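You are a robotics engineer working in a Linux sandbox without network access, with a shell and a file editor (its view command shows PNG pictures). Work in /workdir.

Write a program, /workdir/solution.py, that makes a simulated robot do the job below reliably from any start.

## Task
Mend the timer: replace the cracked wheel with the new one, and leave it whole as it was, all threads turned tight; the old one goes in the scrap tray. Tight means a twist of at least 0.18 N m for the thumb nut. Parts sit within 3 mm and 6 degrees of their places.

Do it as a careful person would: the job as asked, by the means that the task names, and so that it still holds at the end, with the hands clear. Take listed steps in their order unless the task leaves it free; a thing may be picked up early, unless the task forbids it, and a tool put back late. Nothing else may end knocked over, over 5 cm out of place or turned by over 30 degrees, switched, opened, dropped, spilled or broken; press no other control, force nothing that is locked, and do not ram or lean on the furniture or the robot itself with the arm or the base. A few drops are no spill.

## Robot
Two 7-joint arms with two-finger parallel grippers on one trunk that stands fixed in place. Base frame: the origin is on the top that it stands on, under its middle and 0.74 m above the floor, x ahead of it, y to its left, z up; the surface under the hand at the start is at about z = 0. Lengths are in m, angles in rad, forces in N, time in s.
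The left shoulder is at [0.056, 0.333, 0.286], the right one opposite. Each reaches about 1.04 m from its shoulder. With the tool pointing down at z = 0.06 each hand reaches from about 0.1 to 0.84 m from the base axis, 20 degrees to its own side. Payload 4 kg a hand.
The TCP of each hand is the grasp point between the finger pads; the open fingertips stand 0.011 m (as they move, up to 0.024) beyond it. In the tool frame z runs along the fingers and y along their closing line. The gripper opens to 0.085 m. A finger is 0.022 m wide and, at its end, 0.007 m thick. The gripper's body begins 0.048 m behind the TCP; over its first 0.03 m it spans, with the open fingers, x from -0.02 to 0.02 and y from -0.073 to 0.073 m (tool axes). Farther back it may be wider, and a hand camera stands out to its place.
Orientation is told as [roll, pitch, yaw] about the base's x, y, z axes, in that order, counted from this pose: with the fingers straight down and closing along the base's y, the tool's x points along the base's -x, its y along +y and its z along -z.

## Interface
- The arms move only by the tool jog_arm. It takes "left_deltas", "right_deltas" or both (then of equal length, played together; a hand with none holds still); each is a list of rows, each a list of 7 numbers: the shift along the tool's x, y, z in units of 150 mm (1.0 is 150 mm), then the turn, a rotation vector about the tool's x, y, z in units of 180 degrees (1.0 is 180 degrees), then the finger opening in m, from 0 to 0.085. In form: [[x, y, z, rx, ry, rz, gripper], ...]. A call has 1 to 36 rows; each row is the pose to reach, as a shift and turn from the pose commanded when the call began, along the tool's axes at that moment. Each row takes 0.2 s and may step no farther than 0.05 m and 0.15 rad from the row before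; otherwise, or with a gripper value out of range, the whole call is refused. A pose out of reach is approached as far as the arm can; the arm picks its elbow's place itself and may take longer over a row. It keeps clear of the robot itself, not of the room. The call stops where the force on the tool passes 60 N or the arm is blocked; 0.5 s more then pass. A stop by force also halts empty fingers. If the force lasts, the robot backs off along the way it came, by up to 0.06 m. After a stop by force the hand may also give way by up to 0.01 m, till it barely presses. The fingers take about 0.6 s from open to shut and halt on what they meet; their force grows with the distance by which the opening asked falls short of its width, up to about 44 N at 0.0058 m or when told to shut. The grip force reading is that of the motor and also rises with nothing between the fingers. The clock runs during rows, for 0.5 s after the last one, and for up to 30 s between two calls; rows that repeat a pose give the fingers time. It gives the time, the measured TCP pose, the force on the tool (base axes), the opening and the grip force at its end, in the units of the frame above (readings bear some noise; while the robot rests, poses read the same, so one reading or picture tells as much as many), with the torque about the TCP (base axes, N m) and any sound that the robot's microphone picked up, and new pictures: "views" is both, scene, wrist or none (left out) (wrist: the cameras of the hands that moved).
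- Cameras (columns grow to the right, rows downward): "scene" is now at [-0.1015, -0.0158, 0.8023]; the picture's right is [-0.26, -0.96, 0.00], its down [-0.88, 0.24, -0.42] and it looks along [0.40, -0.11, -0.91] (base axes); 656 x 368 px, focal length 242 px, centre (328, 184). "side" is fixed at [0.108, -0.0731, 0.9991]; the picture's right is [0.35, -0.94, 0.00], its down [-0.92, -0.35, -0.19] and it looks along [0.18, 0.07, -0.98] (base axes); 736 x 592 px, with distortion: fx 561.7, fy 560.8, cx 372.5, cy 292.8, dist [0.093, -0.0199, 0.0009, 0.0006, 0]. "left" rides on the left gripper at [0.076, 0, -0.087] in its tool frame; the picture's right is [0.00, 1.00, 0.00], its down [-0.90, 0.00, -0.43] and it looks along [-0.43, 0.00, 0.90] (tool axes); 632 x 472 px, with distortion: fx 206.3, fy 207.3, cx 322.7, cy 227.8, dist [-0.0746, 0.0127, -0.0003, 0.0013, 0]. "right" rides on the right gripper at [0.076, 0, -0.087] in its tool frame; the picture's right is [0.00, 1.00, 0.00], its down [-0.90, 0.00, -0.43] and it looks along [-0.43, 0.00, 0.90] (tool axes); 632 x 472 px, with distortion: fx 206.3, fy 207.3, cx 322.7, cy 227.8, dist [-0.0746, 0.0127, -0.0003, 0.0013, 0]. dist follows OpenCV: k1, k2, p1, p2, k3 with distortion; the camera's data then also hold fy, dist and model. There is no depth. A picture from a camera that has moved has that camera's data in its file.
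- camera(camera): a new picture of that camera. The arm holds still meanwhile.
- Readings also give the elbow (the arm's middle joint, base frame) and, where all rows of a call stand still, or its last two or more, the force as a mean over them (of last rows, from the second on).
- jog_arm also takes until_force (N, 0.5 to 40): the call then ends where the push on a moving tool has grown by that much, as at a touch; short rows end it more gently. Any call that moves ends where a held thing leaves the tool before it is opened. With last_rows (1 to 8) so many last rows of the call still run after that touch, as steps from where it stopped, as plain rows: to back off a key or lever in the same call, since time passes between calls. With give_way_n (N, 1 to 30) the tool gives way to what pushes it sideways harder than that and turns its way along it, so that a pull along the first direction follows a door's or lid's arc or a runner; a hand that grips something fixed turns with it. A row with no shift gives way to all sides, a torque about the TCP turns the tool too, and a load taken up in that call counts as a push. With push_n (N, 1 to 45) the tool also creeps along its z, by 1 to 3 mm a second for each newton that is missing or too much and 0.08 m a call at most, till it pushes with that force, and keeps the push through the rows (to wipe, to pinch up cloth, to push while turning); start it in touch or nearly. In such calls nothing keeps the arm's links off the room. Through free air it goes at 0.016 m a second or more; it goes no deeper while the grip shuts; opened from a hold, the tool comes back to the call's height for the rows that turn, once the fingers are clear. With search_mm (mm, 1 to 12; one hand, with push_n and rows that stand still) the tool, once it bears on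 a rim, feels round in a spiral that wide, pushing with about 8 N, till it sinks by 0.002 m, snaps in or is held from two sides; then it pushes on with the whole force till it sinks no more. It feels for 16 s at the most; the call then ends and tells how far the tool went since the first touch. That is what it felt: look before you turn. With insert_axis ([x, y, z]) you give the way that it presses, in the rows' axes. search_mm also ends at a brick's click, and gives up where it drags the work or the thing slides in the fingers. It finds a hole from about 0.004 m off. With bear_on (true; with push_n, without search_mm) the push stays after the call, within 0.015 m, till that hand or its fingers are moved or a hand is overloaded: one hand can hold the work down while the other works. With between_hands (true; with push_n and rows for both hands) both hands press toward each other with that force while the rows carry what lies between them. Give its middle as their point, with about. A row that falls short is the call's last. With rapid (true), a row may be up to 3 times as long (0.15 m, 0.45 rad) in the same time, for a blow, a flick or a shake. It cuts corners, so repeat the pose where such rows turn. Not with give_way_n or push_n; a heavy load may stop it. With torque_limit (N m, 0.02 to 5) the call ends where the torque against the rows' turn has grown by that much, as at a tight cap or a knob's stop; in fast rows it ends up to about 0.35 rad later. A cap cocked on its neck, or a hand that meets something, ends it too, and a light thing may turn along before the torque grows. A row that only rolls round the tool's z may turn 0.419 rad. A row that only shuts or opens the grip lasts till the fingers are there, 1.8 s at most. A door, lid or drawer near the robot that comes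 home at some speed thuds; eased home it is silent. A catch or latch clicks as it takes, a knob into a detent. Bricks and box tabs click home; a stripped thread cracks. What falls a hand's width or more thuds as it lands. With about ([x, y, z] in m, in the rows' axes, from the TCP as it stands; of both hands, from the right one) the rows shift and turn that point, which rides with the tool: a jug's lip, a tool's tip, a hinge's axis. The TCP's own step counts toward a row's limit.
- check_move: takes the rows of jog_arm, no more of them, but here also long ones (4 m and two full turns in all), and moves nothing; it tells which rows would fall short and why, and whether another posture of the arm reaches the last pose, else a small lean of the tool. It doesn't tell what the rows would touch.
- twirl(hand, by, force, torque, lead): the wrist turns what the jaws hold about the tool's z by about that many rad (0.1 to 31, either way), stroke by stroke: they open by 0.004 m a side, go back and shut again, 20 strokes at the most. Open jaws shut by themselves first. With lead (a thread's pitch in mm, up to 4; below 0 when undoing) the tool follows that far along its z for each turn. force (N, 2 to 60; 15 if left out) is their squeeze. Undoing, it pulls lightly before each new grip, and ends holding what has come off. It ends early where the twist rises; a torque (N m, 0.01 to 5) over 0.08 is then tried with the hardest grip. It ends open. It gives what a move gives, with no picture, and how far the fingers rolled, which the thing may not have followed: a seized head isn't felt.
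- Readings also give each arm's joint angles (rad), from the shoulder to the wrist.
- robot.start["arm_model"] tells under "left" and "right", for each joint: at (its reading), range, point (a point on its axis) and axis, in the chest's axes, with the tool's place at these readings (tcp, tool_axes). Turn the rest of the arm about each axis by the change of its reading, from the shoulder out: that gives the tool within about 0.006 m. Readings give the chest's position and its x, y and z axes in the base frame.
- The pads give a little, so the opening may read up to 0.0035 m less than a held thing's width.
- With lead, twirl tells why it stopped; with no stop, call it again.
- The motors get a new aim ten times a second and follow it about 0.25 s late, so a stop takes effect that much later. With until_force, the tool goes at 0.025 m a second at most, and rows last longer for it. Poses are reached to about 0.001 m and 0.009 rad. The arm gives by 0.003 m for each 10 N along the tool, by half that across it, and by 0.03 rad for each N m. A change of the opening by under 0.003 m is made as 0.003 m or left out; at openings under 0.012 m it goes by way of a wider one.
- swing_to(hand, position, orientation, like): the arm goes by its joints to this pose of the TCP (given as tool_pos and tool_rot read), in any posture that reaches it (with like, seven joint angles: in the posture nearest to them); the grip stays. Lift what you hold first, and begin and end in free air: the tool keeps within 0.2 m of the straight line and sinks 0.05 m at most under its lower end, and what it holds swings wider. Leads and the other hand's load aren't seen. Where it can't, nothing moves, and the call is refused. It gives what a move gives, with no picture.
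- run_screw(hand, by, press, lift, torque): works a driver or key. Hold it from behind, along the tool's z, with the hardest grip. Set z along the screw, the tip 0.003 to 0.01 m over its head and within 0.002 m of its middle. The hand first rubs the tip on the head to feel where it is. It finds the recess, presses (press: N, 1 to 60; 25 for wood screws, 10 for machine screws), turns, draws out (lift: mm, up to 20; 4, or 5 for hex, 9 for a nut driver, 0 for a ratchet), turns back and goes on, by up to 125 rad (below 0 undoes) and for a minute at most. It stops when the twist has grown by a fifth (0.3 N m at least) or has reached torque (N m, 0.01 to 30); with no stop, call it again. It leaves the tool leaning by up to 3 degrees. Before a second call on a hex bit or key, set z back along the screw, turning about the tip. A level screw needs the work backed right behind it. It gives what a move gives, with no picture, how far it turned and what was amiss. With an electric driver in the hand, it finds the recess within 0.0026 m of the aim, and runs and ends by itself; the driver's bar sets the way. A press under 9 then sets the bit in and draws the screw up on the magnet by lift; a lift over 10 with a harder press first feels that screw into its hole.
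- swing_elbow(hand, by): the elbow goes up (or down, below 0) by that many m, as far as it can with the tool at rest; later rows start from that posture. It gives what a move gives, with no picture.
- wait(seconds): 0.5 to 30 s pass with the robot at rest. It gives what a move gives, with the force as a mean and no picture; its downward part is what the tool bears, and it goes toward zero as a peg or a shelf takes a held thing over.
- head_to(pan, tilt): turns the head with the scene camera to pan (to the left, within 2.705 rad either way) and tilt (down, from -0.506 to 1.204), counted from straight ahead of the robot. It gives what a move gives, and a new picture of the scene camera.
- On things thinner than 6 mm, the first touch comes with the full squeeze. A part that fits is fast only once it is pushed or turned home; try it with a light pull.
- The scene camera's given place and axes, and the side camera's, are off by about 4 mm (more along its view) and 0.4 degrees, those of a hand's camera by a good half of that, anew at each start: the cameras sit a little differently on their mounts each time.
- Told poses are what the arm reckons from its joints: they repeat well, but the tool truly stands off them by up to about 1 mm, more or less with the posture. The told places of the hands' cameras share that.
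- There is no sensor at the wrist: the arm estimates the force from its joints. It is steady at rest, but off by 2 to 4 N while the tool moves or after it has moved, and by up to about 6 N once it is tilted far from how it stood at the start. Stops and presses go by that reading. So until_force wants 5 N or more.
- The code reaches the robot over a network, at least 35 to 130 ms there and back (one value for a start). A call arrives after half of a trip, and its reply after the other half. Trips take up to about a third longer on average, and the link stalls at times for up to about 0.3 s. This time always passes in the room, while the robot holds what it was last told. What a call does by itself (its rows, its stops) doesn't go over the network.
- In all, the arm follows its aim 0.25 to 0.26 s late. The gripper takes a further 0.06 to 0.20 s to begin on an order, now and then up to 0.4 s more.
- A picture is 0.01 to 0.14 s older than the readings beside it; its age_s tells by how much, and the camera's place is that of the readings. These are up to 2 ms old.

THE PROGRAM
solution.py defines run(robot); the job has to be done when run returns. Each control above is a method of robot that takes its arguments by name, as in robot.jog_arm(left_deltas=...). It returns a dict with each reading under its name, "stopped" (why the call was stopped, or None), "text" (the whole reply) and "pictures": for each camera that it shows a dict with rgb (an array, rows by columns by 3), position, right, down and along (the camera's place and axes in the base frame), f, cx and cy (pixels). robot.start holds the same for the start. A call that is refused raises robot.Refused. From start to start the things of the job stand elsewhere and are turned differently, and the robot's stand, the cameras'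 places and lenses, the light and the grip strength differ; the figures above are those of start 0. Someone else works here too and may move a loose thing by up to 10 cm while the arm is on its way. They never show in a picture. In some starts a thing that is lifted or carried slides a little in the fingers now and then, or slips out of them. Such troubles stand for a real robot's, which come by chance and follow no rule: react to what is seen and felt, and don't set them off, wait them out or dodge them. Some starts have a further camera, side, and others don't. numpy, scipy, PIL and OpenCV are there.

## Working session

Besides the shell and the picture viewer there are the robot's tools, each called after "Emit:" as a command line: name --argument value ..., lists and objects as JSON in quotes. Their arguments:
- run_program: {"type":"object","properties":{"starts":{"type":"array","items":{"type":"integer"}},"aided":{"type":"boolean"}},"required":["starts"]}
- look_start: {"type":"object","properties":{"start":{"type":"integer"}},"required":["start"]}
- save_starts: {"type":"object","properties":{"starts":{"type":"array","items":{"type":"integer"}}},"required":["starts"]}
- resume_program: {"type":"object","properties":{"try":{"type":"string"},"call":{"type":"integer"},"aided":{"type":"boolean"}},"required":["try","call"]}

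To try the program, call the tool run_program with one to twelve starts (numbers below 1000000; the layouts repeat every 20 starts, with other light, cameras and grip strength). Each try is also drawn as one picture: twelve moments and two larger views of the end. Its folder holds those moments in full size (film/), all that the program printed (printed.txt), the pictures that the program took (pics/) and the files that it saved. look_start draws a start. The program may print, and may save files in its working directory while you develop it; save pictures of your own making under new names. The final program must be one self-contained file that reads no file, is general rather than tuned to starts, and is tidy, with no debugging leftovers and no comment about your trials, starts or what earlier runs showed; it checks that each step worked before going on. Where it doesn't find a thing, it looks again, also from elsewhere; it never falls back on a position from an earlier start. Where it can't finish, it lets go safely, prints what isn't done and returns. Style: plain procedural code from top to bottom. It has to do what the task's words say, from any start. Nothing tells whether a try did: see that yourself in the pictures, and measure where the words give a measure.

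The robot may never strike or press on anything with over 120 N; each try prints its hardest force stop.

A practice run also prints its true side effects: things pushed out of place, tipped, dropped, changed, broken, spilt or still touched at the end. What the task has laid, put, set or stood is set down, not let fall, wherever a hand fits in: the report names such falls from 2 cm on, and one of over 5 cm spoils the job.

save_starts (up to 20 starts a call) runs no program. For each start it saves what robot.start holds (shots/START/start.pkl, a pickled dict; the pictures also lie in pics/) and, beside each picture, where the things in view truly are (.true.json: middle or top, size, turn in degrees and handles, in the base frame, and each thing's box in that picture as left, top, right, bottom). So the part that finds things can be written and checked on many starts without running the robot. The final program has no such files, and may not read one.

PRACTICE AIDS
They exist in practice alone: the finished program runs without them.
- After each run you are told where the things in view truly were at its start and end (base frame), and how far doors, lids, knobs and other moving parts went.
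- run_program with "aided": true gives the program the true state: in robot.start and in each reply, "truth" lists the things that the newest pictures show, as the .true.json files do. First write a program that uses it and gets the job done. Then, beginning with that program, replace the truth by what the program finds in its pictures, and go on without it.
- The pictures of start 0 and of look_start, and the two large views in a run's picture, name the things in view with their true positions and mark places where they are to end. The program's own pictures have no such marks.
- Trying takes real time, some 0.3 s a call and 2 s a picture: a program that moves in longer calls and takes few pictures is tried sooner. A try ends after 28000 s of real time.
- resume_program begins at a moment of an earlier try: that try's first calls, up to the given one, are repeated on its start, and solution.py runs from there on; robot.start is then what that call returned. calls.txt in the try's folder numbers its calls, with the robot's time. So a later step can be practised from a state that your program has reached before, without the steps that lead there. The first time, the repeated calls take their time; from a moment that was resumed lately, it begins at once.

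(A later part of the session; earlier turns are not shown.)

View /workdir/v/a.png

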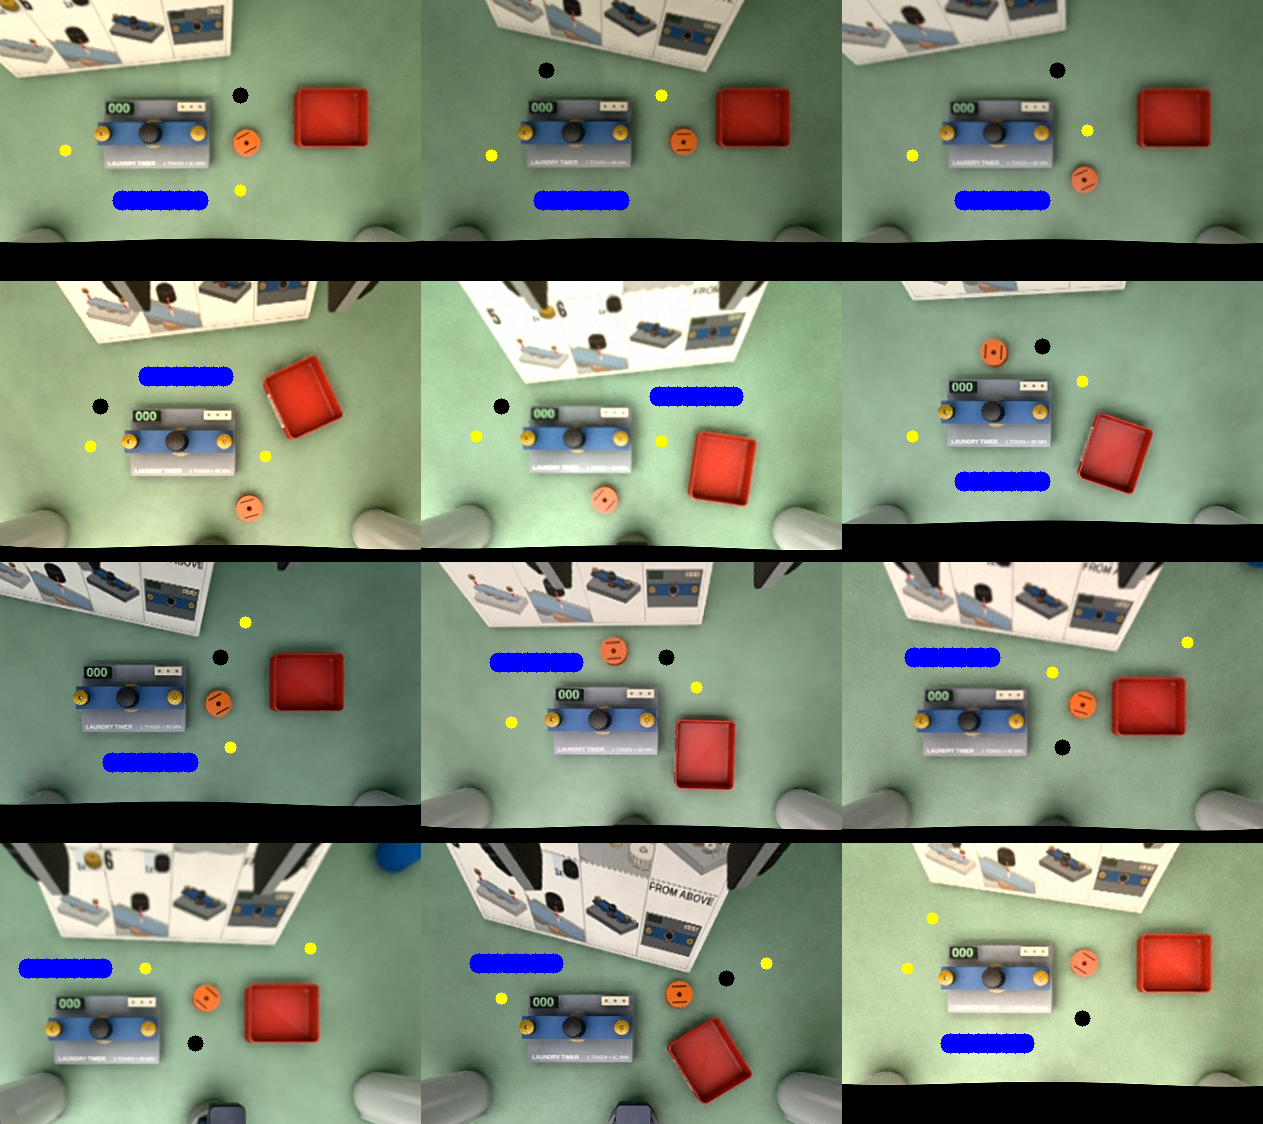

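Emit:
run_program --starts '[4,5,6,8,9,10,12,14,15,16,17,19]' --aided true

```text
start 4: the program ran to its end; ended at 201 s after 135 calls; force stops 0; side effects: none; picture: runs/014_start4/film.png
truly, at the start (base frame, m): timer bridge middle [0.29, 0.15, 0.05], turned -90.0 degrees; new wheel middle [0.214, -0.055, 0.007], turned 167.0 degrees; thumb nut middle [0.29, 0.23, 0.061], turned -90.0 degrees; thumb nut middle [0.29, 0.07, 0.061], turned -90.0 degrees; winding knob middle [0.29, 0.15, 0.066], turned -90.0 degrees; cracked wheel middle [0.29, 0.15, 0.037], turned -90.0 degrees; meter scrap top [0.383, -0.088, 0.004], turned 96.0 degrees; scrap tray middle [0.383, -0.088, 0.015], turned 96.0 degrees; leaflet middle [0.64, 0.035, 0.133], turned -89.0 degrees; token timer chassis middle [0.29, 0.15, 0.034], turned -90.0 degrees; repairs book middle [0.65, 0.67, 0.007], turned -10.0 degrees
truly, at the end (base frame, m): timer bridge middle [0.29, 0.15, 0.05], turned -90.0 degrees; new wheel middle [0.214, -0.055, 0.007], turned 167.0 degrees; thumb nut middle [0.29, 0.23, 0.061], turned -90.0 degrees; thumb nut middle [0.29, 0.07, 0.061], turned -90.0 degrees; winding knob middle [0.29, 0.15, 0.066], turned -90.0 degrees; cracked wheel middle [0.29, 0.15, 0.037], turned -90.0 degrees; meter scrap top [0.383, -0.088, 0.004], turned 96.0 degrees; scrap tray middle [0.383, -0.088, 0.015], turned 96.0 degrees; leaflet middle [0.64, 0.035, 0.133], turned -89.0 degrees; repairs book middle [0.65, 0.67, 0.007], turned -10.0 degrees; porch mug middle [0.65, -0.4, 0.048], turned 50.0 degrees
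take the knob off: the right arm does not reach
take the knob off: the right arm does not reach
take the knob off: the right arm does not reach
take the knob off: the right arm does not reach
take the knob off: the right arm does not reach
Not done: take the knob off; take the right nut off; take the left nut off; take the bridge off; put the cracked wheel in the scrap tray; fit the new wheel; fit the bridge; screw the left nut on; screw the right nut on; press the knob on; slide the timer back

start 5: the program ran to its end; ended at 787 s after 359 calls; force stops 0; side effects: none; picture: runs/014_start5/film.png
truly, at the start (base frame, m): timer bridge middle [0.24, 0.05, 0.05], turned -90.0 degrees; ratchet gear middle [0.24, 0.095, 0.037], turned -90.0 degrees; new wheel middle [0.111, -0.076, 0.007], turned 106.0 degrees; timer gear middle [0.24, 0.003, 0.037], turned -90.0 degrees; thumb nut middle [0.24, 0.13, 0.061], turned -90.0 degrees; thumb nut middle [0.24, -0.03, 0.061], turned -90.0 degrees; winding knob middle [0.24, 0.05, 0.066], turned -90.0 degrees; cracked wheel middle [0.24, 0.05, 0.037], turned -90.0 degrees; meter scrap top [0.324, -0.177, 0.004], turned -155.0 degrees; leaflet middle [0.558, 0.026, 0.133], turned -83.0 degrees; scrap tray middle [0.324, -0.177, 0.015], turned -155.0 degrees; porch mug middle [0.6, -0.5, 0.048], turned 50.0 degrees; token timer chassis middle [0.24, 0.05, 0.034], turned -90.0 degrees; repairs book middle [0.6, 0.57, 0.007], turned -10.0 degrees
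truly, at the end (base frame, m): timer bridge middle [0.24, 0.049, 0.05], turned -90.0 degrees; ratchet gear middle [0.24, 0.093, 0.037], turned -90.0 degrees; new wheel middle [0.24, 0.048, 0.037], turned 90.0 degrees; timer gear middle [0.24, 0.002, 0.037], turned -90.0 degrees; thumb nut middle [0.24, 0.128, 0.061], turned 145.0 degrees; thumb nut middle [0.24, -0.032, 0.061], turned 132.0 degrees; winding knob middle [0.281, 0.22, 0.011], turned -145.0 degrees; cracked wheel middle [0.324, -0.177, 0.011], turned -65.0 degrees; meter scrap top [0.324, -0.177, 0.004], turned -155.0 degrees; leaflet middle [0.558, 0.026, 0.133], turned -83.0 degrees; scrap tray middle [0.324, -0.177, 0.015], turned -155.0 degrees; repairs book middle [0.6, 0.57, 0.007], turned -10.0 degrees; token timer chassis middle [0.24, 0.048, 0.034], turned -90.0 degrees
screw the right nut on: the right nut is not where it was seen
screw the right nut on: the right nut is not where it was seen
screw the right nut on: the right nut is not where it was seen
screw the right nut on: the right nut is not where it was seen
screw the right nut on: the right nut is not where it was seen
Not done: screw the right nut on; press the knob on; slide the timer back

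start 6: the program ran to its end; ended at 855 s after 389 calls; force stops 0; side effects: none; picture: runs/014_start6/film.png
truly, at the start (base frame, m): timer bridge middle [0.24, 0.1, 0.05], turned -90.0 degrees; ratchet gear middle [0.24, 0.145, 0.037], turned -90.0 degrees; new wheel middle [0.121, 0.054, 0.007], turned 138.0 degrees; timer gear middle [0.24, 0.053, 0.037], turned -90.0 degrees; thumb nut middle [0.24, 0.18, 0.061], turned -90.0 degrees; thumb nut middle [0.24, 0.02, 0.061], turned -90.0 degrees; winding knob middle [0.24, 0.1, 0.066], turned -90.0 degrees; cracked wheel middle [0.24, 0.1, 0.037], turned -90.0 degrees; meter scrap top [0.185, -0.172, 0.004], turned -8.0 degrees; leaflet middle [0.472, 0.018, 0.133], turned -84.0 degrees; token timer chassis middle [0.24, 0.1, 0.034], turned -90.0 degrees; repairs book middle [0.6, 0.62, 0.007], turned -10.0 degrees; scrap tray middle [0.185, -0.172, 0.015], turned -8.0 degrees
truly, at the end (base frame, m): timer bridge middle [0.238, 0.1, 0.05], turned -91.0 degrees; ratchet gear middle [0.239, 0.144, 0.037], turned -90.0 degrees; new wheel middle [0.239, 0.099, 0.037], turned 90.0 degrees; timer gear middle [0.238, 0.052, 0.037], turned -90.0 degrees; thumb nut middle [0.239, 0.179, 0.061], turned 174.0 degrees; thumb nut middle [0.238, 0.019, 0.061], turned 132.0 degrees; winding knob middle [0.238, 0.099, 0.066], turned -45.0 degrees; cracked wheel middle [0.182, -0.175, 0.011], turned -101.0 degrees; meter scrap top [0.185, -0.172, 0.004], turned -8.0 degrees; leaflet middle [0.472, 0.018, 0.133], turned -84.0 degrees; scrap tray middle [0.185, -0.172, 0.015], turned -8.0 degrees; repairs book middle [0.6, 0.62, 0.007], turned -10.0 degrees; token timer chassis middle [0.238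, 0.099, 0.034], turned -90.0 degrees
The timer is mended.

start 8: the program ran to its end; ended at 902 s after 389 calls; force stops 0; side effects: none; picture: runs/014_start8/film.png
truly, at the start (base frame, m): timer bridge middle [0.29, 0.1, 0.05], turned -90.0 degrees; ratchet gear middle [0.29, 0.145, 0.037], turned -90.0 degrees; new wheel middle [0.158, -0.143, 0.007], turned 127.0 degrees; timer gear middle [0.29, 0.053, 0.037], turned -90.0 degrees; thumb nut middle [0.29, 0.18, 0.061], turned -90.0 degrees; thumb nut middle [0.29, 0.02, 0.061], turned -90.0 degrees; winding knob middle [0.29, 0.1, 0.066], turned -90.0 degrees; cracked wheel middle [0.29, 0.1, 0.037], turned -90.0 degrees; meter scrap top [0.349, -0.134, 0.004], turned 164.0 degrees; leaflet middle [0.514, 0.17, 0.133], turned -96.0 degrees; scrap tray middle [0.349, -0.134, 0.015], turned 164.0 degrees; token timer chassis middle [0.29, 0.1, 0.034], turned -90.0 degrees
truly, at the end (base frame, m): timer bridge middle [0.288, 0.1, 0.05], turned -90.0 degrees; ratchet gear middle [0.289, 0.144, 0.037], turned -90.0 degrees; new wheel middle [0.288, 0.1, 0.037], turned 89.0 degrees; timer gear middle [0.289, 0.052, 0.037], turned -90.0 degrees; thumb nut middle [0.289, 0.18, 0.061], turned 179.0 degrees; thumb nut middle [0.289, 0.02, 0.061], turned 114.0 degrees; winding knob middle [0.25, 0.271, 0.011], turned -145.0 degrees; cracked wheel middle [0.347, -0.134, 0.011], turned -106.0 degrees; meter scrap top [0.349, -0.134, 0.004], turned 164.0 degrees; scrap tray middle [0.349, -0.134, 0.015], turned 164.0 degrees; leaflet middle [0.514, 0.17, 0.133], turned -96.0 degrees; token timer chassis middle [0.289, 0.1, 0.034], turned -90.0 degrees; repairs book middle [0.65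, 0.62, 0.007], turned -10.0 degrees
screw the right nut on: the right nut is not where it was seen
screw the right nut on: the right nut could not be measured
screw the right nut on: the right nut is not where it was seen
screw the right nut on: the right nut is not where it was seen
screw the right nut on: the right nut is not where it was seen
Not done: screw the right nut on; press the knob on; slide the timer back

start 9: the program ran to its end; ended at 945 s after 441 calls; force stops 0; side effects: none; picture: runs/014_start9/film.png
truly, at the start (base frame, m): timer bridge middle [0.29, 0.15, 0.05], turned -90.0 degrees; new wheel middle [0.197, -0.118, 0.007], turned -20.0 degrees; timer gear middle [0.29, 0.103, 0.037], turned -90.0 degrees; thumb nut middle [0.29, 0.23, 0.061], turned -90.0 degrees; thumb nut middle [0.29, 0.07, 0.061], turned -90.0 degrees; winding knob middle [0.29, 0.15, 0.066], turned -90.0 degrees; cracked wheel middle [0.29, 0.15, 0.037], turned -90.0 degrees; meter scrap top [0.32, -0.18, 0.004], turned -90.0 degrees; leaflet middle [0.534, 0.153, 0.133], turned -97.0 degrees; scrap tray middle [0.32, -0.18, 0.015], turned -90.0 degrees; token timer chassis middle [0.29, 0.15, 0.034], turned -90.0 degrees
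truly, at the end (base frame, m): timer bridge middle [0.29, 0.149, 0.05], turned -90.0 degrees; new wheel middle [0.29, 0.15, 0.037], turned -90.0 degrees; timer gear middle [0.29, 0.102, 0.037], turned -90.0 degrees; thumb nut middle [0.29, 0.229, 0.061], turned 179.0 degrees; thumb nut middle [0.29, 0.069, 0.061], turned 164.0 degrees; winding knob middle [0.29, 0.149, 0.066], turned -45.0 degrees; cracked wheel middle [0.318, -0.18, 0.011], turned 1.0 degrees; meter scrap top [0.315, -0.182, 0.004], turned -88.0 degrees; scrap tray middle [0.315, -0.182, 0.015], turned -88.0 degrees; leaflet middle [0.535, 0.157, 0.133], turned -97.0 degrees; repairs book middle [0.65, 0.67, 0.007], turned -10.0 degrees; porch mug middle [0.65, -0.4, 0.048], turned 50.0 degrees
take the bridge off: the bridge slipped out of the fingers
fit the bridge: the fingers did not close on the bridge
fit the bridge: the bridge slipped out of the fingers
The timer is mended.

start 10: the program ran to its end; ended at 211 s after 137 calls; force stops 0; side effects: none; picture: runs/014_start10/film.png
truly, at the start (base frame, m): timer bridge middle [0.29, 0.1, 0.05], turned -90.0 degrees; ratchet gear middle [0.29, 0.145, 0.037], turned -90.0 degrees; new wheel middle [0.43, 0.087, 0.007], turned 86.0 degrees; timer gear middle [0.29, 0.053, 0.037], turned -90.0 degrees; thumb nut middle [0.29, 0.18, 0.061], turned -90.0 degrees; thumb nut middle [0.29, 0.02, 0.061], turned -90.0 degrees; winding knob middle [0.29, 0.1, 0.066], turned -90.0 degrees; cracked wheel middle [0.29, 0.1, 0.037], turned -90.0 degrees; meter scrap top [0.306, -0.198, 0.004], turned -131.0 degrees; leaflet middle [0.635, 0.236, 0.133], turned -94.0 degrees; scrap tray middle [0.306, -0.198, 0.015],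 turned -131.0 degrees; repairs book middle [0.65, 0.62, 0.007], turned -10.0 degrees; token timer chassis middle [0.29, 0.1, 0.034], turned -90.0 degrees; porch mug middle [0.65, -0.45, 0.048], turned 50.0 degrees
truly, at the end (base frame, m): timer bridge middle [0.29, 0.1, 0.05], turned -90.0 degrees; ratchet gear middle [0.29, 0.145, 0.037], turned -90.0 degrees; new wheel middle [0.43, 0.087, 0.007], turned 86.0 degrees; timer gear middle [0.29, 0.053, 0.037], turned -90.0 degrees; thumb nut middle [0.29, 0.18, 0.061], turned -90.0 degrees; thumb nut middle [0.29, 0.02, 0.061], turned -90.0 degrees; winding knob middle [0.29, 0.1, 0.066], turned -90.0 degrees; cracked wheel middle [0.29, 0.1, 0.037], turned -90.0 degrees; meter scrap top [0.306, -0.198, 0.004], turned -131.0 degrees; scrap tray middle [0.306, -0.198, 0.015], turned -131.0 degrees; token timer chassis middle [0.29, 0.1, 0.034], turned -90.0 degrees; repairs book middle [0.65, 0.62, 0.007], turned -10.0 degrees
take the knob off: the right arm does not reach
take the knob off: the right arm does not reach
take the knob off: the right arm does not reach
take the knob off: the right arm does not reach
take the knob off: the right arm does not reach
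Not done: take the knob off; take the right nut off; take the left nut off; take the bridge off; put the cracked wheel in the scrap tray; fit the new wheel; fit the bridge; screw the left nut on; screw the right nut on; press the knob on; slide the timer back

start 12: the program ran to its end; ended at 913 s after 419 calls; force stops 0; side effects: none; picture: runs/014_start12/film.png
truly, at the start (base frame, m): timer bridge middle [0.24, 0.05, 0.05], turned -90.0 degrees; ratchet gear middle [0.24, 0.095, 0.037], turned -90.0 degrees; new wheel middle [0.376, 0.038, 0.007], turned 94.0 degrees; timer gear middle [0.24, 0.003, 0.037], turned -90.0 degrees; thumb nut middle [0.24, 0.13, 0.061], turned -90.0 degrees; thumb nut middle [0.24, -0.03, 0.061], turned -90.0 degrees; winding knob middle [0.24, 0.05, 0.066], turned -90.0 degrees; cracked wheel middle [0.24, 0.05, 0.037], turned -90.0 degrees; meter scrap top [0.177, -0.137, 0.004], turned 179.0 degrees; leaflet middle [0.525, 0.078, 0.133], turned -89.0 degrees; token timer chassis middle [0.24, 0.05, 0.034], turned -90.0 degrees; scrap tray middle [0.177, -0.137, 0.015], turned 179.0 degrees
truly, at the end (base frame, m): timer bridge middle [0.241, 0.048, 0.05], turned -90.0 degrees; ratchet gear middle [0.241, 0.093, 0.037], turned -90.0 degrees; new wheel middle [0.241, 0.048, 0.037], turned 89.0 degrees; timer gear middle [0.24, 0.001, 0.037], turned -90.0 degrees; thumb nut middle [0.241, 0.128, 0.061], turned 133.0 degrees; thumb nut middle [0.24, -0.032, 0.061], turned -150.0 degrees; winding knob middle [0.241, 0.048, 0.066], turned -44.0 degrees; cracked wheel middle [0.177, -0.139, 0.011], turned -93.0 degrees; meter scrap top [0.177, -0.137, 0.004], turned 179.0 degrees; leaflet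 middle [0.525, 0.078, 0.133], turned -89.0 degrees; scrap tray middle [0.177, -0.137, 0.015], turned 179.0 degrees; token timer chassis middle [0.241, 0.048, 0.034], turned -90.0 degrees; repairs book middle [0.6, 0.57, 0.007], turned -10.0 degrees
screw the right nut on: the right nut slipped out of the fingers
screw the right nut on: the right nut slipped out of the fingers
The timer is mended.

start 14: the program ran to its end; ended at 877 s after 380 calls; force stops 0; side effects: none; picture: runs/014_start14/film.png
truly, at the start (base frame, m): timer bridge middle [0.29, 0.1, 0.05], turned -90.0 degrees; ratchet gear middle [0.29, 0.145, 0.037], turned -90.0 degrees; new wheel middle [0.327, -0.085, 0.007], turned 128.0 degrees; timer gear middle [0.29, 0.053, 0.037], turned -90.0 degrees; thumb nut middle [0.29, 0.18, 0.061], turned -90.0 degrees; thumb nut middle [0.29, 0.02, 0.061], turned -90.0 degrees; winding knob middle [0.29, 0.1, 0.066], turned -90.0 degrees; cracked wheel middle [0.29, 0.1, 0.037], turned -90.0 degrees; meter scrap top [0.32, -0.23, 0.004], turned -90.0 degrees; leaflet middle [0.533, 0.027, 0.133], turned -91.0 degrees; token timer chassis middle [0.29, 0.1, 0.034], turned -90.0 degrees; scrap tray middle [0.32, -0.23, 0.015], turned -90.0 degrees
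truly, at the end (base frame, m): timer bridge middle [0.288, 0.099, 0.05], turned -91.0 degrees; ratchet gear middle [0.289, 0.144, 0.037], turned -90.0 degrees; new wheel middle [0.288, 0.099, 0.037], turned 90.0 degrees; timer gear middle [0.289, 0.052, 0.037], turned -90.0 degrees; thumb nut middle [0.289, 0.179, 0.061], turned 105.0 degrees; thumb nut middle [0.289, 0.019, 0.061], turned 97.0 degrees; winding knob middle [0.26, 0.27, 0.011], turned -145.0 degrees; cracked wheel middle [0.321, -0.23, 0.011], turned 0.0 degrees; meter scrap top [0.32, -0.23, 0.004], turned -90.0 degrees; leaflet middle [0.533, 0.027, 0.133], turned -91.0 degrees; scrap tray middle [0.32, -0.23, 0.015], turned -90.0 degrees; token timer chassis middle [0.289, 0.099, 0.034], turned -90.0 degrees; repairs book middle [0.65, 0.62, 0.007], turned -10.0 degrees
screw the right nut on: the right nut is not where it was seen
screw the right nut on: the right nut is not where it was seen
screw the right nut on: the right nut could not be measured
screw the right nut on: the right nut is not where it was seen
screw the right nut on: the right nut is not where it was seen
Not done: screw the right nut on; press the knob on; slide the timer back

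start 15: the program ran to its end; ended at 422 s after 284 calls; force stops 0; side effects: none; picture: runs/014_start15/film.png
truly, at the start (base frame, m): timer bridge middle [0.19, 0.2, 0.05], turned -90.0 degrees; ratchet gear middle [0.19, 0.245, 0.037], turned -90.0 degrees; new wheel middle [0.251, 0.011, 0.007], turned 48.0 degrees; timer gear middle [0.19, 0.153, 0.037], turned -90.0 degrees; thumb nut middle [0.19, 0.28, 0.061], turned -90.0 degrees; thumb nut middle [0.19, 0.12, 0.061], turned -90.0 degrees; winding knob middle [0.19, 0.2, 0.066], turned -90.0 degrees; cracked wheel middle [0.19, 0.2, 0.037], turned -90.0 degrees; meter scrap top [0.22, -0.13, 0.004], turned -90.0 degrees; leaflet middle [0.463, 0.081, 0.133], turned -92.0 degrees; scrap tray middle [0.22, -0.13, 0.015], turned -90.0 degrees; repairs book middle [0.55, 0.72, 0.007], turned -10.0 degrees; token timer chassis middle [0.19, 0.2, 0.034], turned -90.0 degrees
truly, at the end (base frame, m): timer bridge middle [0.211, 0.191, 0.05], turned -89.0 degrees; ratchet gear middle [0.211, 0.236, 0.037], turned -89.0 degrees; new wheel middle [0.251, 0.011, 0.007], turned 48.0 degrees; timer gear middle [0.213, 0.144, 0.037], turned -89.0 degrees; thumb nut middle [0.209, 0.271, 0.061], turned -89.0 degrees; thumb nut middle [0.213, 0.111, 0.061], turned -89.0 degrees; winding knob middle [0.211, 0.191, 0.066], turned -79.0 degrees; cracked wheel middle [0.212, 0.191, 0.037], turned -89.0 degrees; meter scrap top [0.22, -0.13, 0.004], turned -90.0 degrees; leaflet middle [0.463, 0.081, 0.133], turned -92.0 degrees; porch mug middle [0.55, -0.35, 0.048], turned 50.0 degrees; scrap tray middle [0.22, -0.13, 0.015], turned -90.0 degrees; repairs book middle [0.55, 0.72,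 0.007], turned -10.0 degrees
bring the timer within reach: the timer does not slide
bring the timer within reach: the timer does not slide
bring the timer within reach: the timer does not slide
bring the timer within reach: the timer does not slide
bring the timer within reach: the timer does not slide
Not done: bring the timer within reach; take the knob off; take the right nut off; take the left nut off; take the bridge off; put the cracked wheel in the scrap tray; fit the new wheel; fit the bridge; screw the left nut on; screw the right nut on; press the knob on; slide the timer back

start 16: the program ran to its end; ended at 866 s after 399 calls; force stops 0; side effects: none; picture: runs/014_start16/film.png
truly, at the start (base frame, m): timer bridge middle [0.19, 0.1, 0.05], turned -90.0 degrees; ratchet gear middle [0.19, 0.145, 0.037], turned -90.0 degrees; new wheel middle [0.257, -0.088, 0.007], turned 93.0 degrees; timer gear middle [0.19, 0.053, 0.037], turned -90.0 degrees; thumb nut middle [0.19, 0.18, 0.061], turned -90.0 degrees; thumb nut middle [0.19, 0.02, 0.061], turned -90.0 degrees; winding knob middle [0.19, 0.1, 0.066], turned -90.0 degrees; cracked wheel middle [0.19, 0.1, 0.037], turned -90.0 degrees; meter scrap top [0.13, -0.142, 0.004], turned -149.0 degrees; leaflet middle [0.447, 0.07, 0.133], turned -105.0 degrees; porch mug middle [0.55, -0.45, 0.048], turned 50.0 degrees; token timer chassis middle [0.19, 0.1, 0.034], turned -90.0 degrees; repairs book middle [0.55, 0.62, 0.007], turned -10.0 degrees
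truly, at the end (base frame, m): timer bridge middle [0.189, 0.098, 0.05], turned -90.0 degrees; ratchet gear middle [0.19, 0.143, 0.037], turned -90.0 degrees; new wheel middle [0.189, 0.098, 0.037], turned 90.0 degrees; timer gear middle [0.19, 0.051, 0.037], turned -90.0 degrees; thumb nut middle [0.189, 0.178, 0.061], turned -166.0 degrees; thumb nut middle [0.19, 0.018, 0.061], turned 115.0 degrees; winding knob middle [0.19, 0.098, 0.066], turned -119.0 degrees; cracked wheel middle [0.129, -0.145, 0.011], turned -68.0 degrees; meter scrap top [0.13, -0.142, 0.004], turned -149.0 degrees; leaflet middle [0.447, 0.07, 0.133], turned -105.0 degrees; repairs book middle [0.55, 0.62, 0.007], turned -10.0 degrees; scrap tray middle [0.13, -0.142, 0.015], turned -149.0 degrees; porch mug middle [0.55, -0.45, 0.048], turned 50.0 degrees
fit the bridge: the bridge slipped out of the fingers
The timer is mended.

start 17: the program ran to its end; ended at 804 s after 362 calls; force stops 0; side effects: none; picture: runs/014_start17/film.png
truly, at the start (base frame, m): timer bridge middle [0.29, 0.1, 0.05], turned -90.0 degrees; new wheel middle [0.356, -0.103, 0.007], turned 35.0 degrees; timer gear middle [0.29, 0.053, 0.037], turned -90.0 degrees; thumb nut middle [0.29, 0.18, 0.061], turned -90.0 degrees; thumb nut middle [0.29, 0.02, 0.061], turned -90.0 degrees; winding knob middle [0.29, 0.1, 0.066], turned -90.0 degrees; cracked wheel middle [0.29, 0.1, 0.037], turned -90.0 degrees; meter scrap top [0.32, -0.23, 0.004], turned -90.0 degrees; leaflet middle [0.608, 0.028, 0.133], turned -74.0 degrees; token timer chassis middle [0.29, 0.1, 0.034], turned -90.0 degrees; scrap tray middle [0.32, -0.23, 0.015], turned -90.0 degrees
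truly, at the end (base frame, m): timer bridge middle [0.29, 0.1, 0.05], turned -90.0 degrees; new wheel middle [0.29, 0.099, 0.037], turned 89.0 degrees; timer gear middle [0.29, 0.052, 0.037], turned -90.0 degrees; thumb nut middle [0.289, 0.179, 0.061], turned -119.0 degrees; thumb nut middle [0.29, 0.019, 0.061], turned 94.0 degrees; winding knob middle [0.42, 0.1, 0.011], turned -145.0 degrees; cracked wheel middle [0.32, -0.231, 0.011], turned 0.0 degrees; meter scrap top [0.32, -0.23, 0.004], turned -90.0 degrees; scrap tray middle [0.32, -0.23, 0.015], turned -90.0 degrees; leaflet middle [0.608, 0.028, 0.133], turned -74.0 degrees; token timer chassis middle [0.29, 0.099, 0.034], turned -90.0 degrees; repairs book middle [0.65, 0.62, 0.007], turned -10.0 degrees
screw the right nut on: the right nut could not be measured
screw the right nut on: the right nut is not where it was seen
screw the right nut on: the right nut is not where it was seen
screw the right nut on: the right nut is not where it was seen
screw the right nut on: the right nut is not where it was seen
Not done: screw the right nut on; press the knob on; slide the timer back

start 19: the program ran to its end; ended at 579 s after 281 calls; force stops 0; side effects: none; picture: runs/014_start19/film.png
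truly, at the start (base frame, m): timer bridge middle [0.29, 0.1, 0.05], turned -90.0 degrees; ratchet gear middle [0.29, 0.145, 0.037], turned -90.0 degrees; new wheel middle [0.206, -0.11, 0.007], turned -58.0 degrees; timer gear middle [0.29, 0.053, 0.037], turned -90.0 degrees; thumb nut middle [0.29, 0.18, 0.061], turned -90.0 degrees; thumb nut middle [0.29, 0.02, 0.061], turned -90.0 degrees; winding knob middle [0.29, 0.1, 0.066], turned -90.0 degrees; cracked wheel middle [0.29, 0.1, 0.037], turned -90.0 degrees; meter scrap top [0.32, -0.23, 0.004], turned -90.0 degrees; leaflet middle [0.58, 0.165, 0.133], turned -109.0 degrees; token timer chassis middle [0.29, 0.1, 0.034], turned -90.0 degrees; scrap tray middle [0.32, -0.23, 0.015], turned -90.0 degrees
truly, at the end (base frame, m): timer bridge middle [0.294, 0.101, 0.05], turned -89.0 degrees; ratchet gear middle [0.293, 0.146, 0.037], turned -88.0 degrees; new wheel middle [0.294, 0.1, 0.037], turned -88.0 degrees; timer gear middle [0.296, 0.054, 0.037], turned -88.0 degrees; thumb nut middle [0.339, 0.271, 0.007], turned 155.0 degrees; thumb nut middle [0.329, -0.071, 0.007], turned 109.0 degrees; winding knob middle [0.419, 0.191, 0.011], turned -145.0 degrees; cracked wheel middle [0.319, -0.23, 0.011], turned 0.0 degrees; meter scrap top [0.32, -0.23, 0.004], turned -90.0 degrees; scrap tray middle [0.32, -0.23, 0.015], turned -90.0 degrees; token timer chassis middle [0.294, 0.101, 0.034], turned -88.0 degrees; leaflet middle [0.58, 0.165, 0.133], turned -109.0 degrees; repairs book middle [0.65, 0.62, 0.007], turned -10.0 degrees
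take the left nut off: the left nut slipped out of the fingers
fit the bridge: the bridge slipped out of the fingers
fit the bridge: the bridge could not be measured
fit the bridge: the bridge could not be measured
fit the bridge: the bridge could not be measured
fit the bridge: the bridge could not be measured
Not done: fit the bridge; screw the left nut on; screw the right nut on; press the knob on; slide the timer back
```

```bash
cd /workdir; for s in 4 10; do echo == $s; awk '/take the knob off/{f=1} f' runs/014_start$s/log.txt | grep -v "TRUE\|ring\|mark" | head -22 | cut -c1-330; done
```

```text
== 4
    ===== take the knob off
#22 jog_ r6 t28.0 [0.3398, 0.1497, 0.3198] [-0.004, -0.002, 0.0] F[0.7, -1.5, -0.1] Mz 0.13 w 0.0851 q[0.9 0.6 1.  2. ] 
#23 camera
#24 jog_ r8 t30.3 [0.3351, 0.1498, 0.1199] [-0.002, -0.002, 0.0] F[-1.3, -1.9, 1.5] Mz 0.0 w 0.0851 q[0.9 0.8 1.4 1.9] 
#25 camera
    timer [0.2903 0.1493 0.    ] 0.07
#26 jog_ r7 t32.6 [0.2908, 0.0289, 0.1801] [0.002, 0.0, 0.961] F[0.2, 0.6, -1.2] Mz 0.03 w 0.0464 q[0.6 0.5 1.8 2.8] 
#27 jog_ l11 t36.9 [0.3221, 0.3044, 0.2972] [0.003, 0.004, 0.003] F[-0.5, 1.6, 1.7] Mz -0.03 w 0.0 q[-1.  -0.1  1.9 -3.1] 
#28 jog_ l6 t39.6 [0.3026, 0.2038, 0.1766] [-0.621, 0.52, -0.174] F[1.2, 1.0, -2.1] Mz 0.03 w 0.0 q[-2.6 -0.7  2.  -2.3] 
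#29 jog_ l9 t42.0 [0.3019, 0.2047, 0.0889] [-0.618, 0.522, -0.166] F[1.6, 0.8, -0.7] Mz -0.03 w 0.0 q[-2.7 -0.9  2.  -2.1] 
#30 jog_ l11 t44.2 [0.303, 0.2045, 0.0784] [-0.617, 0.52, -0.166] F[0.6, 1.0, 0.9] Mz 0.14 w 0.0 q[-2.7 -0.9  2.  -2.1] until_force STOP stopped in row 8 (left hand): the force on the tool changed 
#31 jog_ l1 t45.1 [0.3031, 0.2046, 0.0783] [-0.621, 0.527, -0.174] F[2.9, 0.8, 4.6] Mz 0.0 w 0.0 q[-2.7 -0.9  2.  -2.1] 
#32 jog_ l1 t45.9 [0.303, 0.2045, 0.0783] [-0.616, 0.525, -0.172] F[2.4, 1.4, 9.6] Mz 0.12 w 0.0 q[-2.7 -0.9  2.  -2.1] 
#33 jog_ l1 t46.7 [0.303, 0.2046, 0.0782] [-0.62, 0.525, -0.175] F[2.1, 2.0, 14.5] Mz 0.1 w 0.0 q[-2.7 -0.9  2.  -2.1] 
#34 jog_ l1 t47.5 [0.3031, 0.2046, 0.078] [-0.623, 0.527, -0.176] F[1.7, 2.5, 19.9] Mz 0.11 w 0.0 q[-2.7 -0.9  2.  -2.1] 
#35 jog_ l1 t48.3 [0.3031, 0.2047, 0.0779] [-0.627, 0.527, -0.178] F[1.3, 2.9, 25.3] Mz 0.11 w 0.0 q[-2.7 -0.9  2.  -2.1] 
#36 jog_ l1 t49.1 [0.3031, 0.2047, 0.0779] [-0.628, 0.529, -0.178] F[1.3, 2.9, 28.1] Mz 0.08 w 0.0 q[-2.7 -0.9  2.  -2.1] 
#37 jog_ r5 t51.4 [0.2905, 0.1251, 0.1482] [0.002, 0.002, 0.961] F[0.1, -1.0, -0.2] Mz 0.13 w 0.0464 q[1.  0.6 1.5 2.9]  >>right hand out of reach, approached as far as the arm can: row 5 (row 5: the arm would meet the other arm; short by 0.025 m and 0.0 rad)
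    !!!!! the right arm does not reach
#38 jog_ r4 t52.8 [0.2898, 0.0289, 0.1246] [0.004, -0.001, 0.961] F[1.6, 0.0, -0.1] Mz 0.15 w 0.0464 q[0.7 0.5 1.8 2.9] 
#39 jog_ l3 t54.0 [0.3015, 0.2047, 0.0966] [-0.609, 0.527, -0.169] F[0.0, 2.0, -1.4] Mz 0.07 w 0.0 q[-2.7 -0.9  2.  -2.2] 
#40 jog_ l6 t55.8 [0.3021, 0.2037, 0.1775] [-0.609, 0.527, -0.169] F[-0.1, 0.3, -1.0] Mz 0.02 w 0.0 q[-2.6 -0.7  2.  -2.3] 
== 10
    ===== take the knob off
#22 jog_ r5 t29.2 [0.3408, 0.0995, 0.3202] [-0.002, -0.002, -0.002] F[-0.1, -0.7, -0.8] Mz 0.12 w 0.0851 q[0.6 0.6 1.1 1.8] 
#23 camera
#24 jog_ r8 t31.6 [0.3352, 0.0994, 0.1199] [0.0, -0.002, -0.002] F[0.4, -0.3, 0.5] Mz 0.12 w 0.0851 q[0.6 0.8 1.5 1.7] 
#25 camera
    timer [0.2909 0.0995 0.    ] 0.12
#26 jog_ r7 t33.8 [0.2913, -0.0205, 0.1805] [0.0, -0.007, 0.962] F[-1.0, -1.1, 0.2] Mz 0.08 w 0.0464 q[0.2 0.6 1.9 2.6] 
#27 jog_ l13 t38.7 [0.3227, 0.2551, 0.2969] [0.001, -0.004, 0.002] F[0.7, 2.7, 0.5] Mz 0.1 w 0.0 q[-1.3 -0.2  1.9 -3.1] 
#28 jog_ l6 t40.8 [0.3029, 0.1554, 0.1769] [-0.616, 0.52, -0.171] F[1.8, 0.2, 0.2] Mz -0.1 w 0.0 q[-2.5 -0.7  2.  -2.4] 
#29 jog_ l9 t43.3 [0.3024, 0.1548, 0.0883] [-0.618, 0.524, -0.168] F[1.7, 1.7, -0.3] Mz 0.0 w 0.0 q[-2.6 -0.9  2.  -2.2] 
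#30 jog_ l11 t45.6 [0.3027, 0.1551, 0.0789] [-0.618, 0.522, -0.166] F[2.7, 1.2, 0.9] Mz -0.15 w 0.0 q[-2.6 -1.   2.  -2.2] until_force STOP stopped in row 8 (left hand): the force on the tool changed 
#31 jog_ l1 t46.5 [0.3028, 0.155, 0.0789] [-0.614, 0.524, -0.173] F[2.5, 1.9, 5.8] Mz -0.08 w 0.0 q[-2.6 -1.   2.  -2.2] 
#32 jog_ l1 t47.4 [0.3028, 0.1551, 0.0788] [-0.621, 0.523, -0.173] F[1.9, 3.0, 10.9] Mz -0.04 w 0.0 q[-2.6 -1.   2.  -2.2] 
#33 jog_ l1 t48.2 [0.3028, 0.1552, 0.0786] [-0.623, 0.525, -0.174] F[1.3, 3.6, 15.9] Mz -0.03 w 0.0 q[-2.6 -1.   2.  -2.2] 
#34 jog_ l1 t49.0 [0.3028, 0.1552, 0.0785] [-0.627, 0.525, -0.176] F[0.9, 4.0, 21.1] Mz -0.06 w 0.0 q[-2.6 -1.   2.  -2.2] 
#35 jog_ l1 t49.8 [0.3029, 0.1553, 0.0784] [-0.63, 0.525, -0.178] F[0.3, 4.7, 26.1] Mz -0.04 w 0.0 q[-2.6 -1.   2.  -2.2] 
#36 jog_ l1 t50.6 [0.3029, 0.1554, 0.0784] [-0.632, 0.527, -0.18] F[0.2, 4.9, 28.9] Mz -0.08 w 0.0 q[-2.6 -1.   2.  -2.2] 
#37 jog_ r5 t51.8 [0.2908, 0.0284, 0.164] [0.0, -0.002, 0.958] F[-1.9, -0.6, -0.8] Mz 0.14 w 0.0464 q[0.3 0.7 1.8 2.5]  >>right hand out of reach, approached as far as the arm can: row 3 (row 3: the arm would meet the other arm; short by 0.025 m and 0.0 rad)
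    !!!!! the right arm does not reach
#38 jog_ r3 t53.0 [0.2915, -0.0214, 0.125] [0.002, -0.004, 0.958] F[-1.1, -0.6, 0.7] Mz 0.14 w 0.0464 q[0.2 0.7 2.  2.5] 
#39 jog_ l3 t54.3 [0.3026, 0.1543, 0.0969] [-0.615, 0.522, -0.169] F[2.7, 0.0, 0.0] Mz -0.18 w 0.0 q[-2.5 -0.9  2.  -2.2] 
#40 jog_ l6 t56.1 [0.3028, 0.1547, 0.177] [-0.613, 0.522, -0.169] F[1.3, -0.2, -0.2] Mz -0.15 w 0.0 q[-2.5 -0.7  2.  -2.4] 
```

```bash
cd /workdir; echo == 15; awk '/bring the timer/{f=1} f' runs/014_start15/log.txt | grep -v "ring \|mark\|gear\|nut\|bridge\|wheel\|line_up" | head -40 | cut -c1-170; echo == 14;  awk '/screw the right/{f=1} f' runs/014_start14/log.txt | grep -v "TRUE" | awk '/twir/{f=1} f' | head -24 | cut -c1-250
```

```text
== 15
#22 jog_ r14 t29.5 [0.1896, 0.2011, 0.1095] [0.003, -0.002, -1.934] F[-0.1, -0.6, 1.2] Mz 0.15 w 0.0464 q[ 1.4  0.7  1.4 -0. ] 
#23 jog_ r1 t30.2 [0.1899, 0.2006, 0.11] [0.002, 0.0, -1.93] F[-0.6, -1.0, 1.3] Mz 0.16 w 0.0464 q[ 1.4  0.7  1.4 -0. ] 
#24 jog_ r5 t31.8 [0.1896, 0.2003, 0.0871] [0.002, -0.002, -1.93] F[-0.8, 0.9, 0.5] Mz 0.04 w 0.0464 q[ 1.4  0.8  1.4 -0. ] until_force
#25 jog_ r1 t32.5 [0.1898, 0.2014, 0.0862] [0.002, -0.002, -1.93] F[-0.7, 0.2, 0.6] Mz 0.11 w 0.0464 q[ 1.4  0.8  1.4 -0. ] 
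#26 jog_ r1 t33.3 [0.1898, 0.2007, 0.0846] [0.002, 0.0, -1.93] F[-1.5, 0.6, -0.2] Mz 0.11 w 0.0464 q[ 1.4  0.8  1.4 -0. ] 
#27 jog_ r1 t34.0 [0.1898, 0.2006, 0.0821] [0.002, 0.0, -1.93] F[-1.0, 0.4, -0.3] Mz 0.06 w 0.0464 q[ 1.4  0.8  1.4 -0. ] 
#28 jog_ r1 t35.0 [0.1901, 0.2005, 0.0822] [0.001, 0.0, -1.932] F[-1.1, 0.8, 0.1] Mz 0.01 w 0.0353 q[ 1.4  0.8  1.4 -0. ] 
#29 jog_ r11 t37.7 [0.2094, 0.1927, 0.0822] [-0.011, 0.002, -1.925] F[-12.6, 3.5, 1.0] Mz -0.04 w 0.0353 q[1.4 0.8 1.5 0. ] 
        TRUE winding knob ([0.209, 0.192, 0.066], -89.0, 0)
        TRUE token timer chassis ([0.209, 0.192, 0.034], -89.0, 0)
#30 jog_ r1 t39.1 [0.2096, 0.1926, 0.0821] [-0.01, 0.002, -1.927] F[-1.2, -0.5, 0.4] Mz 0.03 w 0.046 q[1.4 0.8 1.5 0. ] 
#31 jog_ r3 t40.2 [0.2193, 0.1896, 0.1102] [0.0, 0.0, -1.935] F[-0.1, -0.8, -1.2] Mz -0.06 w 0.046 q[1.4 0.7 1.4 0. ] 
#32 jog_ r15 t43.8 [0.264, 0.189, 0.12] [0.003, -0.002, 0.001] F[-0.2, -2.4, -1.2] Mz 0.08 w 0.046 q[1.  0.8 1.4 1.7] 
#33 camera
    timer [0.2088 0.1932 0.    ] 1.01
#34 jog_ r14 t47.2 [0.2183, 0.1899, 0.1092] [0.003, 0.002, -1.925] F[1.0, 1.2, -0.9] Mz 0.1 w 0.046 q[1.4 0.7 1.4 0. ] 
#35 jog_ r1 t47.9 [0.2184, 0.1899, 0.1093] [0.003, 0.001, -1.922] F[0.9, 1.3, -0.9] Mz 0.11 w 0.046 q[1.4 0.7 1.4 0. ] 
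#36 jog_ r5 t49.5 [0.2182, 0.1898, 0.0983] [0.002, 0.001, -1.922] F[0.9, -1.5, 0.4] Mz 0.06 w 0.046 q[1.4 0.8 1.4 0. ] until_force STOP stopped in row 5 (right hand): the
#37 jog_ r10 t52.0 [0.2083, 0.193, 0.0882] [-0.003, -0.002, -1.922] F[0.4, -0.4, -0.9] Mz 0.09 w 0.046 q[1.4 0.8 1.5 0. ] until_force
#38 jog_ r1 t52.8 [0.2093, 0.1927, 0.0855] [-0.005, -0.002, -1.922] F[0.6, -0.4, 0.0] Mz 0.12 w 0.046 q[1.4 0.8 1.5 0. ] 
#39 jog_ r1 t53.5 [0.2092, 0.1929, 0.0842] [-0.005, -0.002, -1.922] F[0.5, -0.2, 0.1] Mz 0.12 w 0.046 q[1.4 0.8 1.5 0. ] 
#40 jog_ r1 t54.3 [0.2082, 0.1936, 0.0814] [-0.005, -0.002, -1.922] F[0.6, -0.6, -0.2] Mz 0.09 w 0.046 q[1.4 0.8 1.5 0. ] 
#41 jog_ r1 t55.4 [0.2098, 0.1934, 0.0821] [-0.001, 0.0, -1.924] F[2.8, 0.2, 0.0] Mz 0.06 w 0.0353 q[1.4 0.8 1.5 0. ] 
#42 jog_ r4 t56.8 [0.2099, 0.1934, 0.0821] [-0.003, -0.002, -1.916] F[-9.6, 4.2, 0.0] Mz -0.01 w 0.0353 q[1.4 0.8 1.5 0. ] 
#43 jog_ r1 t58.3 [0.2098, 0.1934, 0.082] [-0.003, -0.002, -1.916] F[0.2, 0.1, 0.0] Mz 0.04 w 0.046 q[1.4 0.8 1.5 0. ] 
#44 jog_ r3 t59.5 [0.2184, 0.1894, 0.11] [-0.004, -0.002, -1.925] F[0.9, -1.4, -0.1] Mz -0.04 w 0.046 q[1.4 0.7 1.4 0. ] 
#45 jog_ r15 t63.0 [0.2641, 0.1904, 0.1192] [0.0, 0.002, 0.015] F[-0.6, -0.7, 1.4] Mz 0.08 w 0.046 q[1.  0.8 1.3 1.7] 
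#46 camera
    timer [0.2089 0.1927 0.    ] 1.12
#47 jog_ r14 t66.4 [0.2176, 0.1892, 0.1099] [-0.004, 0.0, -1.889] F[2.3, -1.2, 0.4] Mz 0.1 w 0.046 q[1.4 0.7 1.4 0.1] 
#48 jog_ r1 t67.2 [0.218, 0.1892, 0.1101] [-0.004, 0.0, -1.887] F[2.5, -0.9, -0.2] Mz 0.09 w 0.046 q[1.4 0.7 1.4 0.1] 
#49 jog_ r5 t68.7 [0.2182, 0.189, 0.0979] [-0.007, -0.002, -1.887] F[0.0, -1.3, 1.7] Mz 0.02 w 0.046 q[1.3 0.8 1.4 0.1] until_force STOP stopped in row 5 (right hand): th
#50 jog_ r10 t71.3 [0.2078, 0.1926, 0.0875] [0.005, 0.002, -1.887] F[1.3, -2.1, 0.5] Mz 0.1 w 0.046 q[1.4 0.8 1.5 0.1] until_force
#51 jog_ r1 t72.0 [0.2089, 0.1926, 0.0853] [0.003, 0.002, -1.887] F[0.5, -2.0, 0.4] Mz 0.09 w 0.046 q[1.4 0.8 1.5 0.1] 
#52 jog_ r1 t72.8 [0.2087, 0.1928, 0.0843] [0.003, 0.003, -1.887] F[0.5, -1.5, 0.6] Mz 0.13 w 0.046 q[1.4 0.8 1.5 0.1] 
#53 jog_ r1 t73.5 [0.2097, 0.1926, 0.082] [0.003, 0.002, -1.887] F[-0.1, -1.5, 0.6] Mz 0.14 w 0.046 q[1.4 0.8 1.5 0.1] 
#54 jog_ r1 t75.1 [0.2093, 0.1927, 0.0823] [0.007, 0.002, -1.887] F[0.1, -1.4, 0.2] Mz 0.13 w 0.0353 q[1.4 0.8 1.5 0.1] 
#55 jog_ r4 t76.5 [0.2094, 0.1927, 0.0823] [0.003, 0.002, -1.878] F[-12.0, 2.1, 0.4] Mz 0.05 w 0.0353 q[1.4 0.8 1.5 0.1] 
        TRUE winding knob ([0.209, 0.192, 0.066], -88.0, 0)
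#56 jog_ r1 t77.9 [0.2094, 0.1927, 0.0822] [0.005, 0.003, -1.878] F[0.4, -1.3, 0.5] Mz 0.1 w 0.046 q[1.4 0.8 1.5 0.1] 
== 14
#334 twir r0 t797.1 [0.2886, 0.0191, 0.0798] [0.002, 0.0, -2.863] F[-2.0, -2.5, 1.3] Mz 0.08 w 0.0385 q[ 1.   0.6  1.9 -0.7] hand by force torque lead STOP the twist at the wrist rose to the torque asked for >>fingers rolled: 8.325  >>strokes: 5
#335 jog_ r1 t797.9 [0.2886, 0.0191, 0.0799] [0.002, 0.0, -2.863] F[-2.0, -2.6, 1.5] Mz 0.06 w 0.0385 q[ 1.   0.6  1.9 -0.7] 
#336 jog_ r3 t799.9 [0.2888, 0.0189, 0.1104] [0.002, 0.0, -2.863] F[-0.5, -1.4, -0.1] Mz 0.06 w 0.0385 q[ 1.   0.5  1.9 -0.7] 
#337 jog_ r3 t801.1 [0.2887, 0.0197, 0.1104] [0.0, 0.0, -3.138] F[0.1, -0.7, 0.3] Mz 0.06 w 0.0853 q[ 1.1  0.5  1.9 -0.9] 
#338 camera
#339 jog_ r12 t804.2 [0.2884, 0.0192, 0.1107] [0.002, -0.002, -1.565] F[0.0, -0.7, 0.4] Mz 0.05 w 0.0853 q[0.8 0.5 1.9 0.3] 
#340 jog_ r13 t807.5 [0.2888, 0.0193, 0.1106] [-0.004, -0.002, 0.002] F[1.5, -1.4, 0.4] Mz 0.01 w 0.0853 q[0.5 0.7 1.9 1.6] 
#341 camera
    !!!!! the right nut is not where it was seen
    ===== screw the right nut on
#342 jog_ r5 t809.2 [0.3332, 0.099, 0.1199] [-0.005, -0.002, 0.0] F[0.0, -3.3, -0.9] Mz 0.12 w 0.0853 q[0.6 0.8 1.5 1.7] 
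#343 camera
    mark 0.983 [-0.1565 -0.4709  0.    ]
    mark 0.989 [-0.4705 -0.3109  0.    ]
    timer [0.2882 0.0986 0.    ] -0.52
#344 jog_ r5 t811.0 [0.2878, 0.0189, 0.1101] [-0.004, -0.002, 0.0] F[-0.1, -1.0, 0.4] Mz 0.0 w 0.0853 q[0.5 0.7 1.9 1.6] 
#345 camera
    !!!!! the right nut is not where it was seen
    ===== screw the right nut on
#346 jog_ r5 t812.7 [0.3335, 0.0985, 0.1203] [0.0, 0.002, -0.008] F[-0.9, -1.2, 0.7] Mz 0.06 w 0.0853 q[0.6 0.8 1.5 1.7] 
#347 camera
    mark 0.987 [0.2781 0.2779 0.    ]
    mark 0.987 [0.2328 0.1696 0.    ]
    timer [0.2885 0.0988 0.    ] -0.54
```

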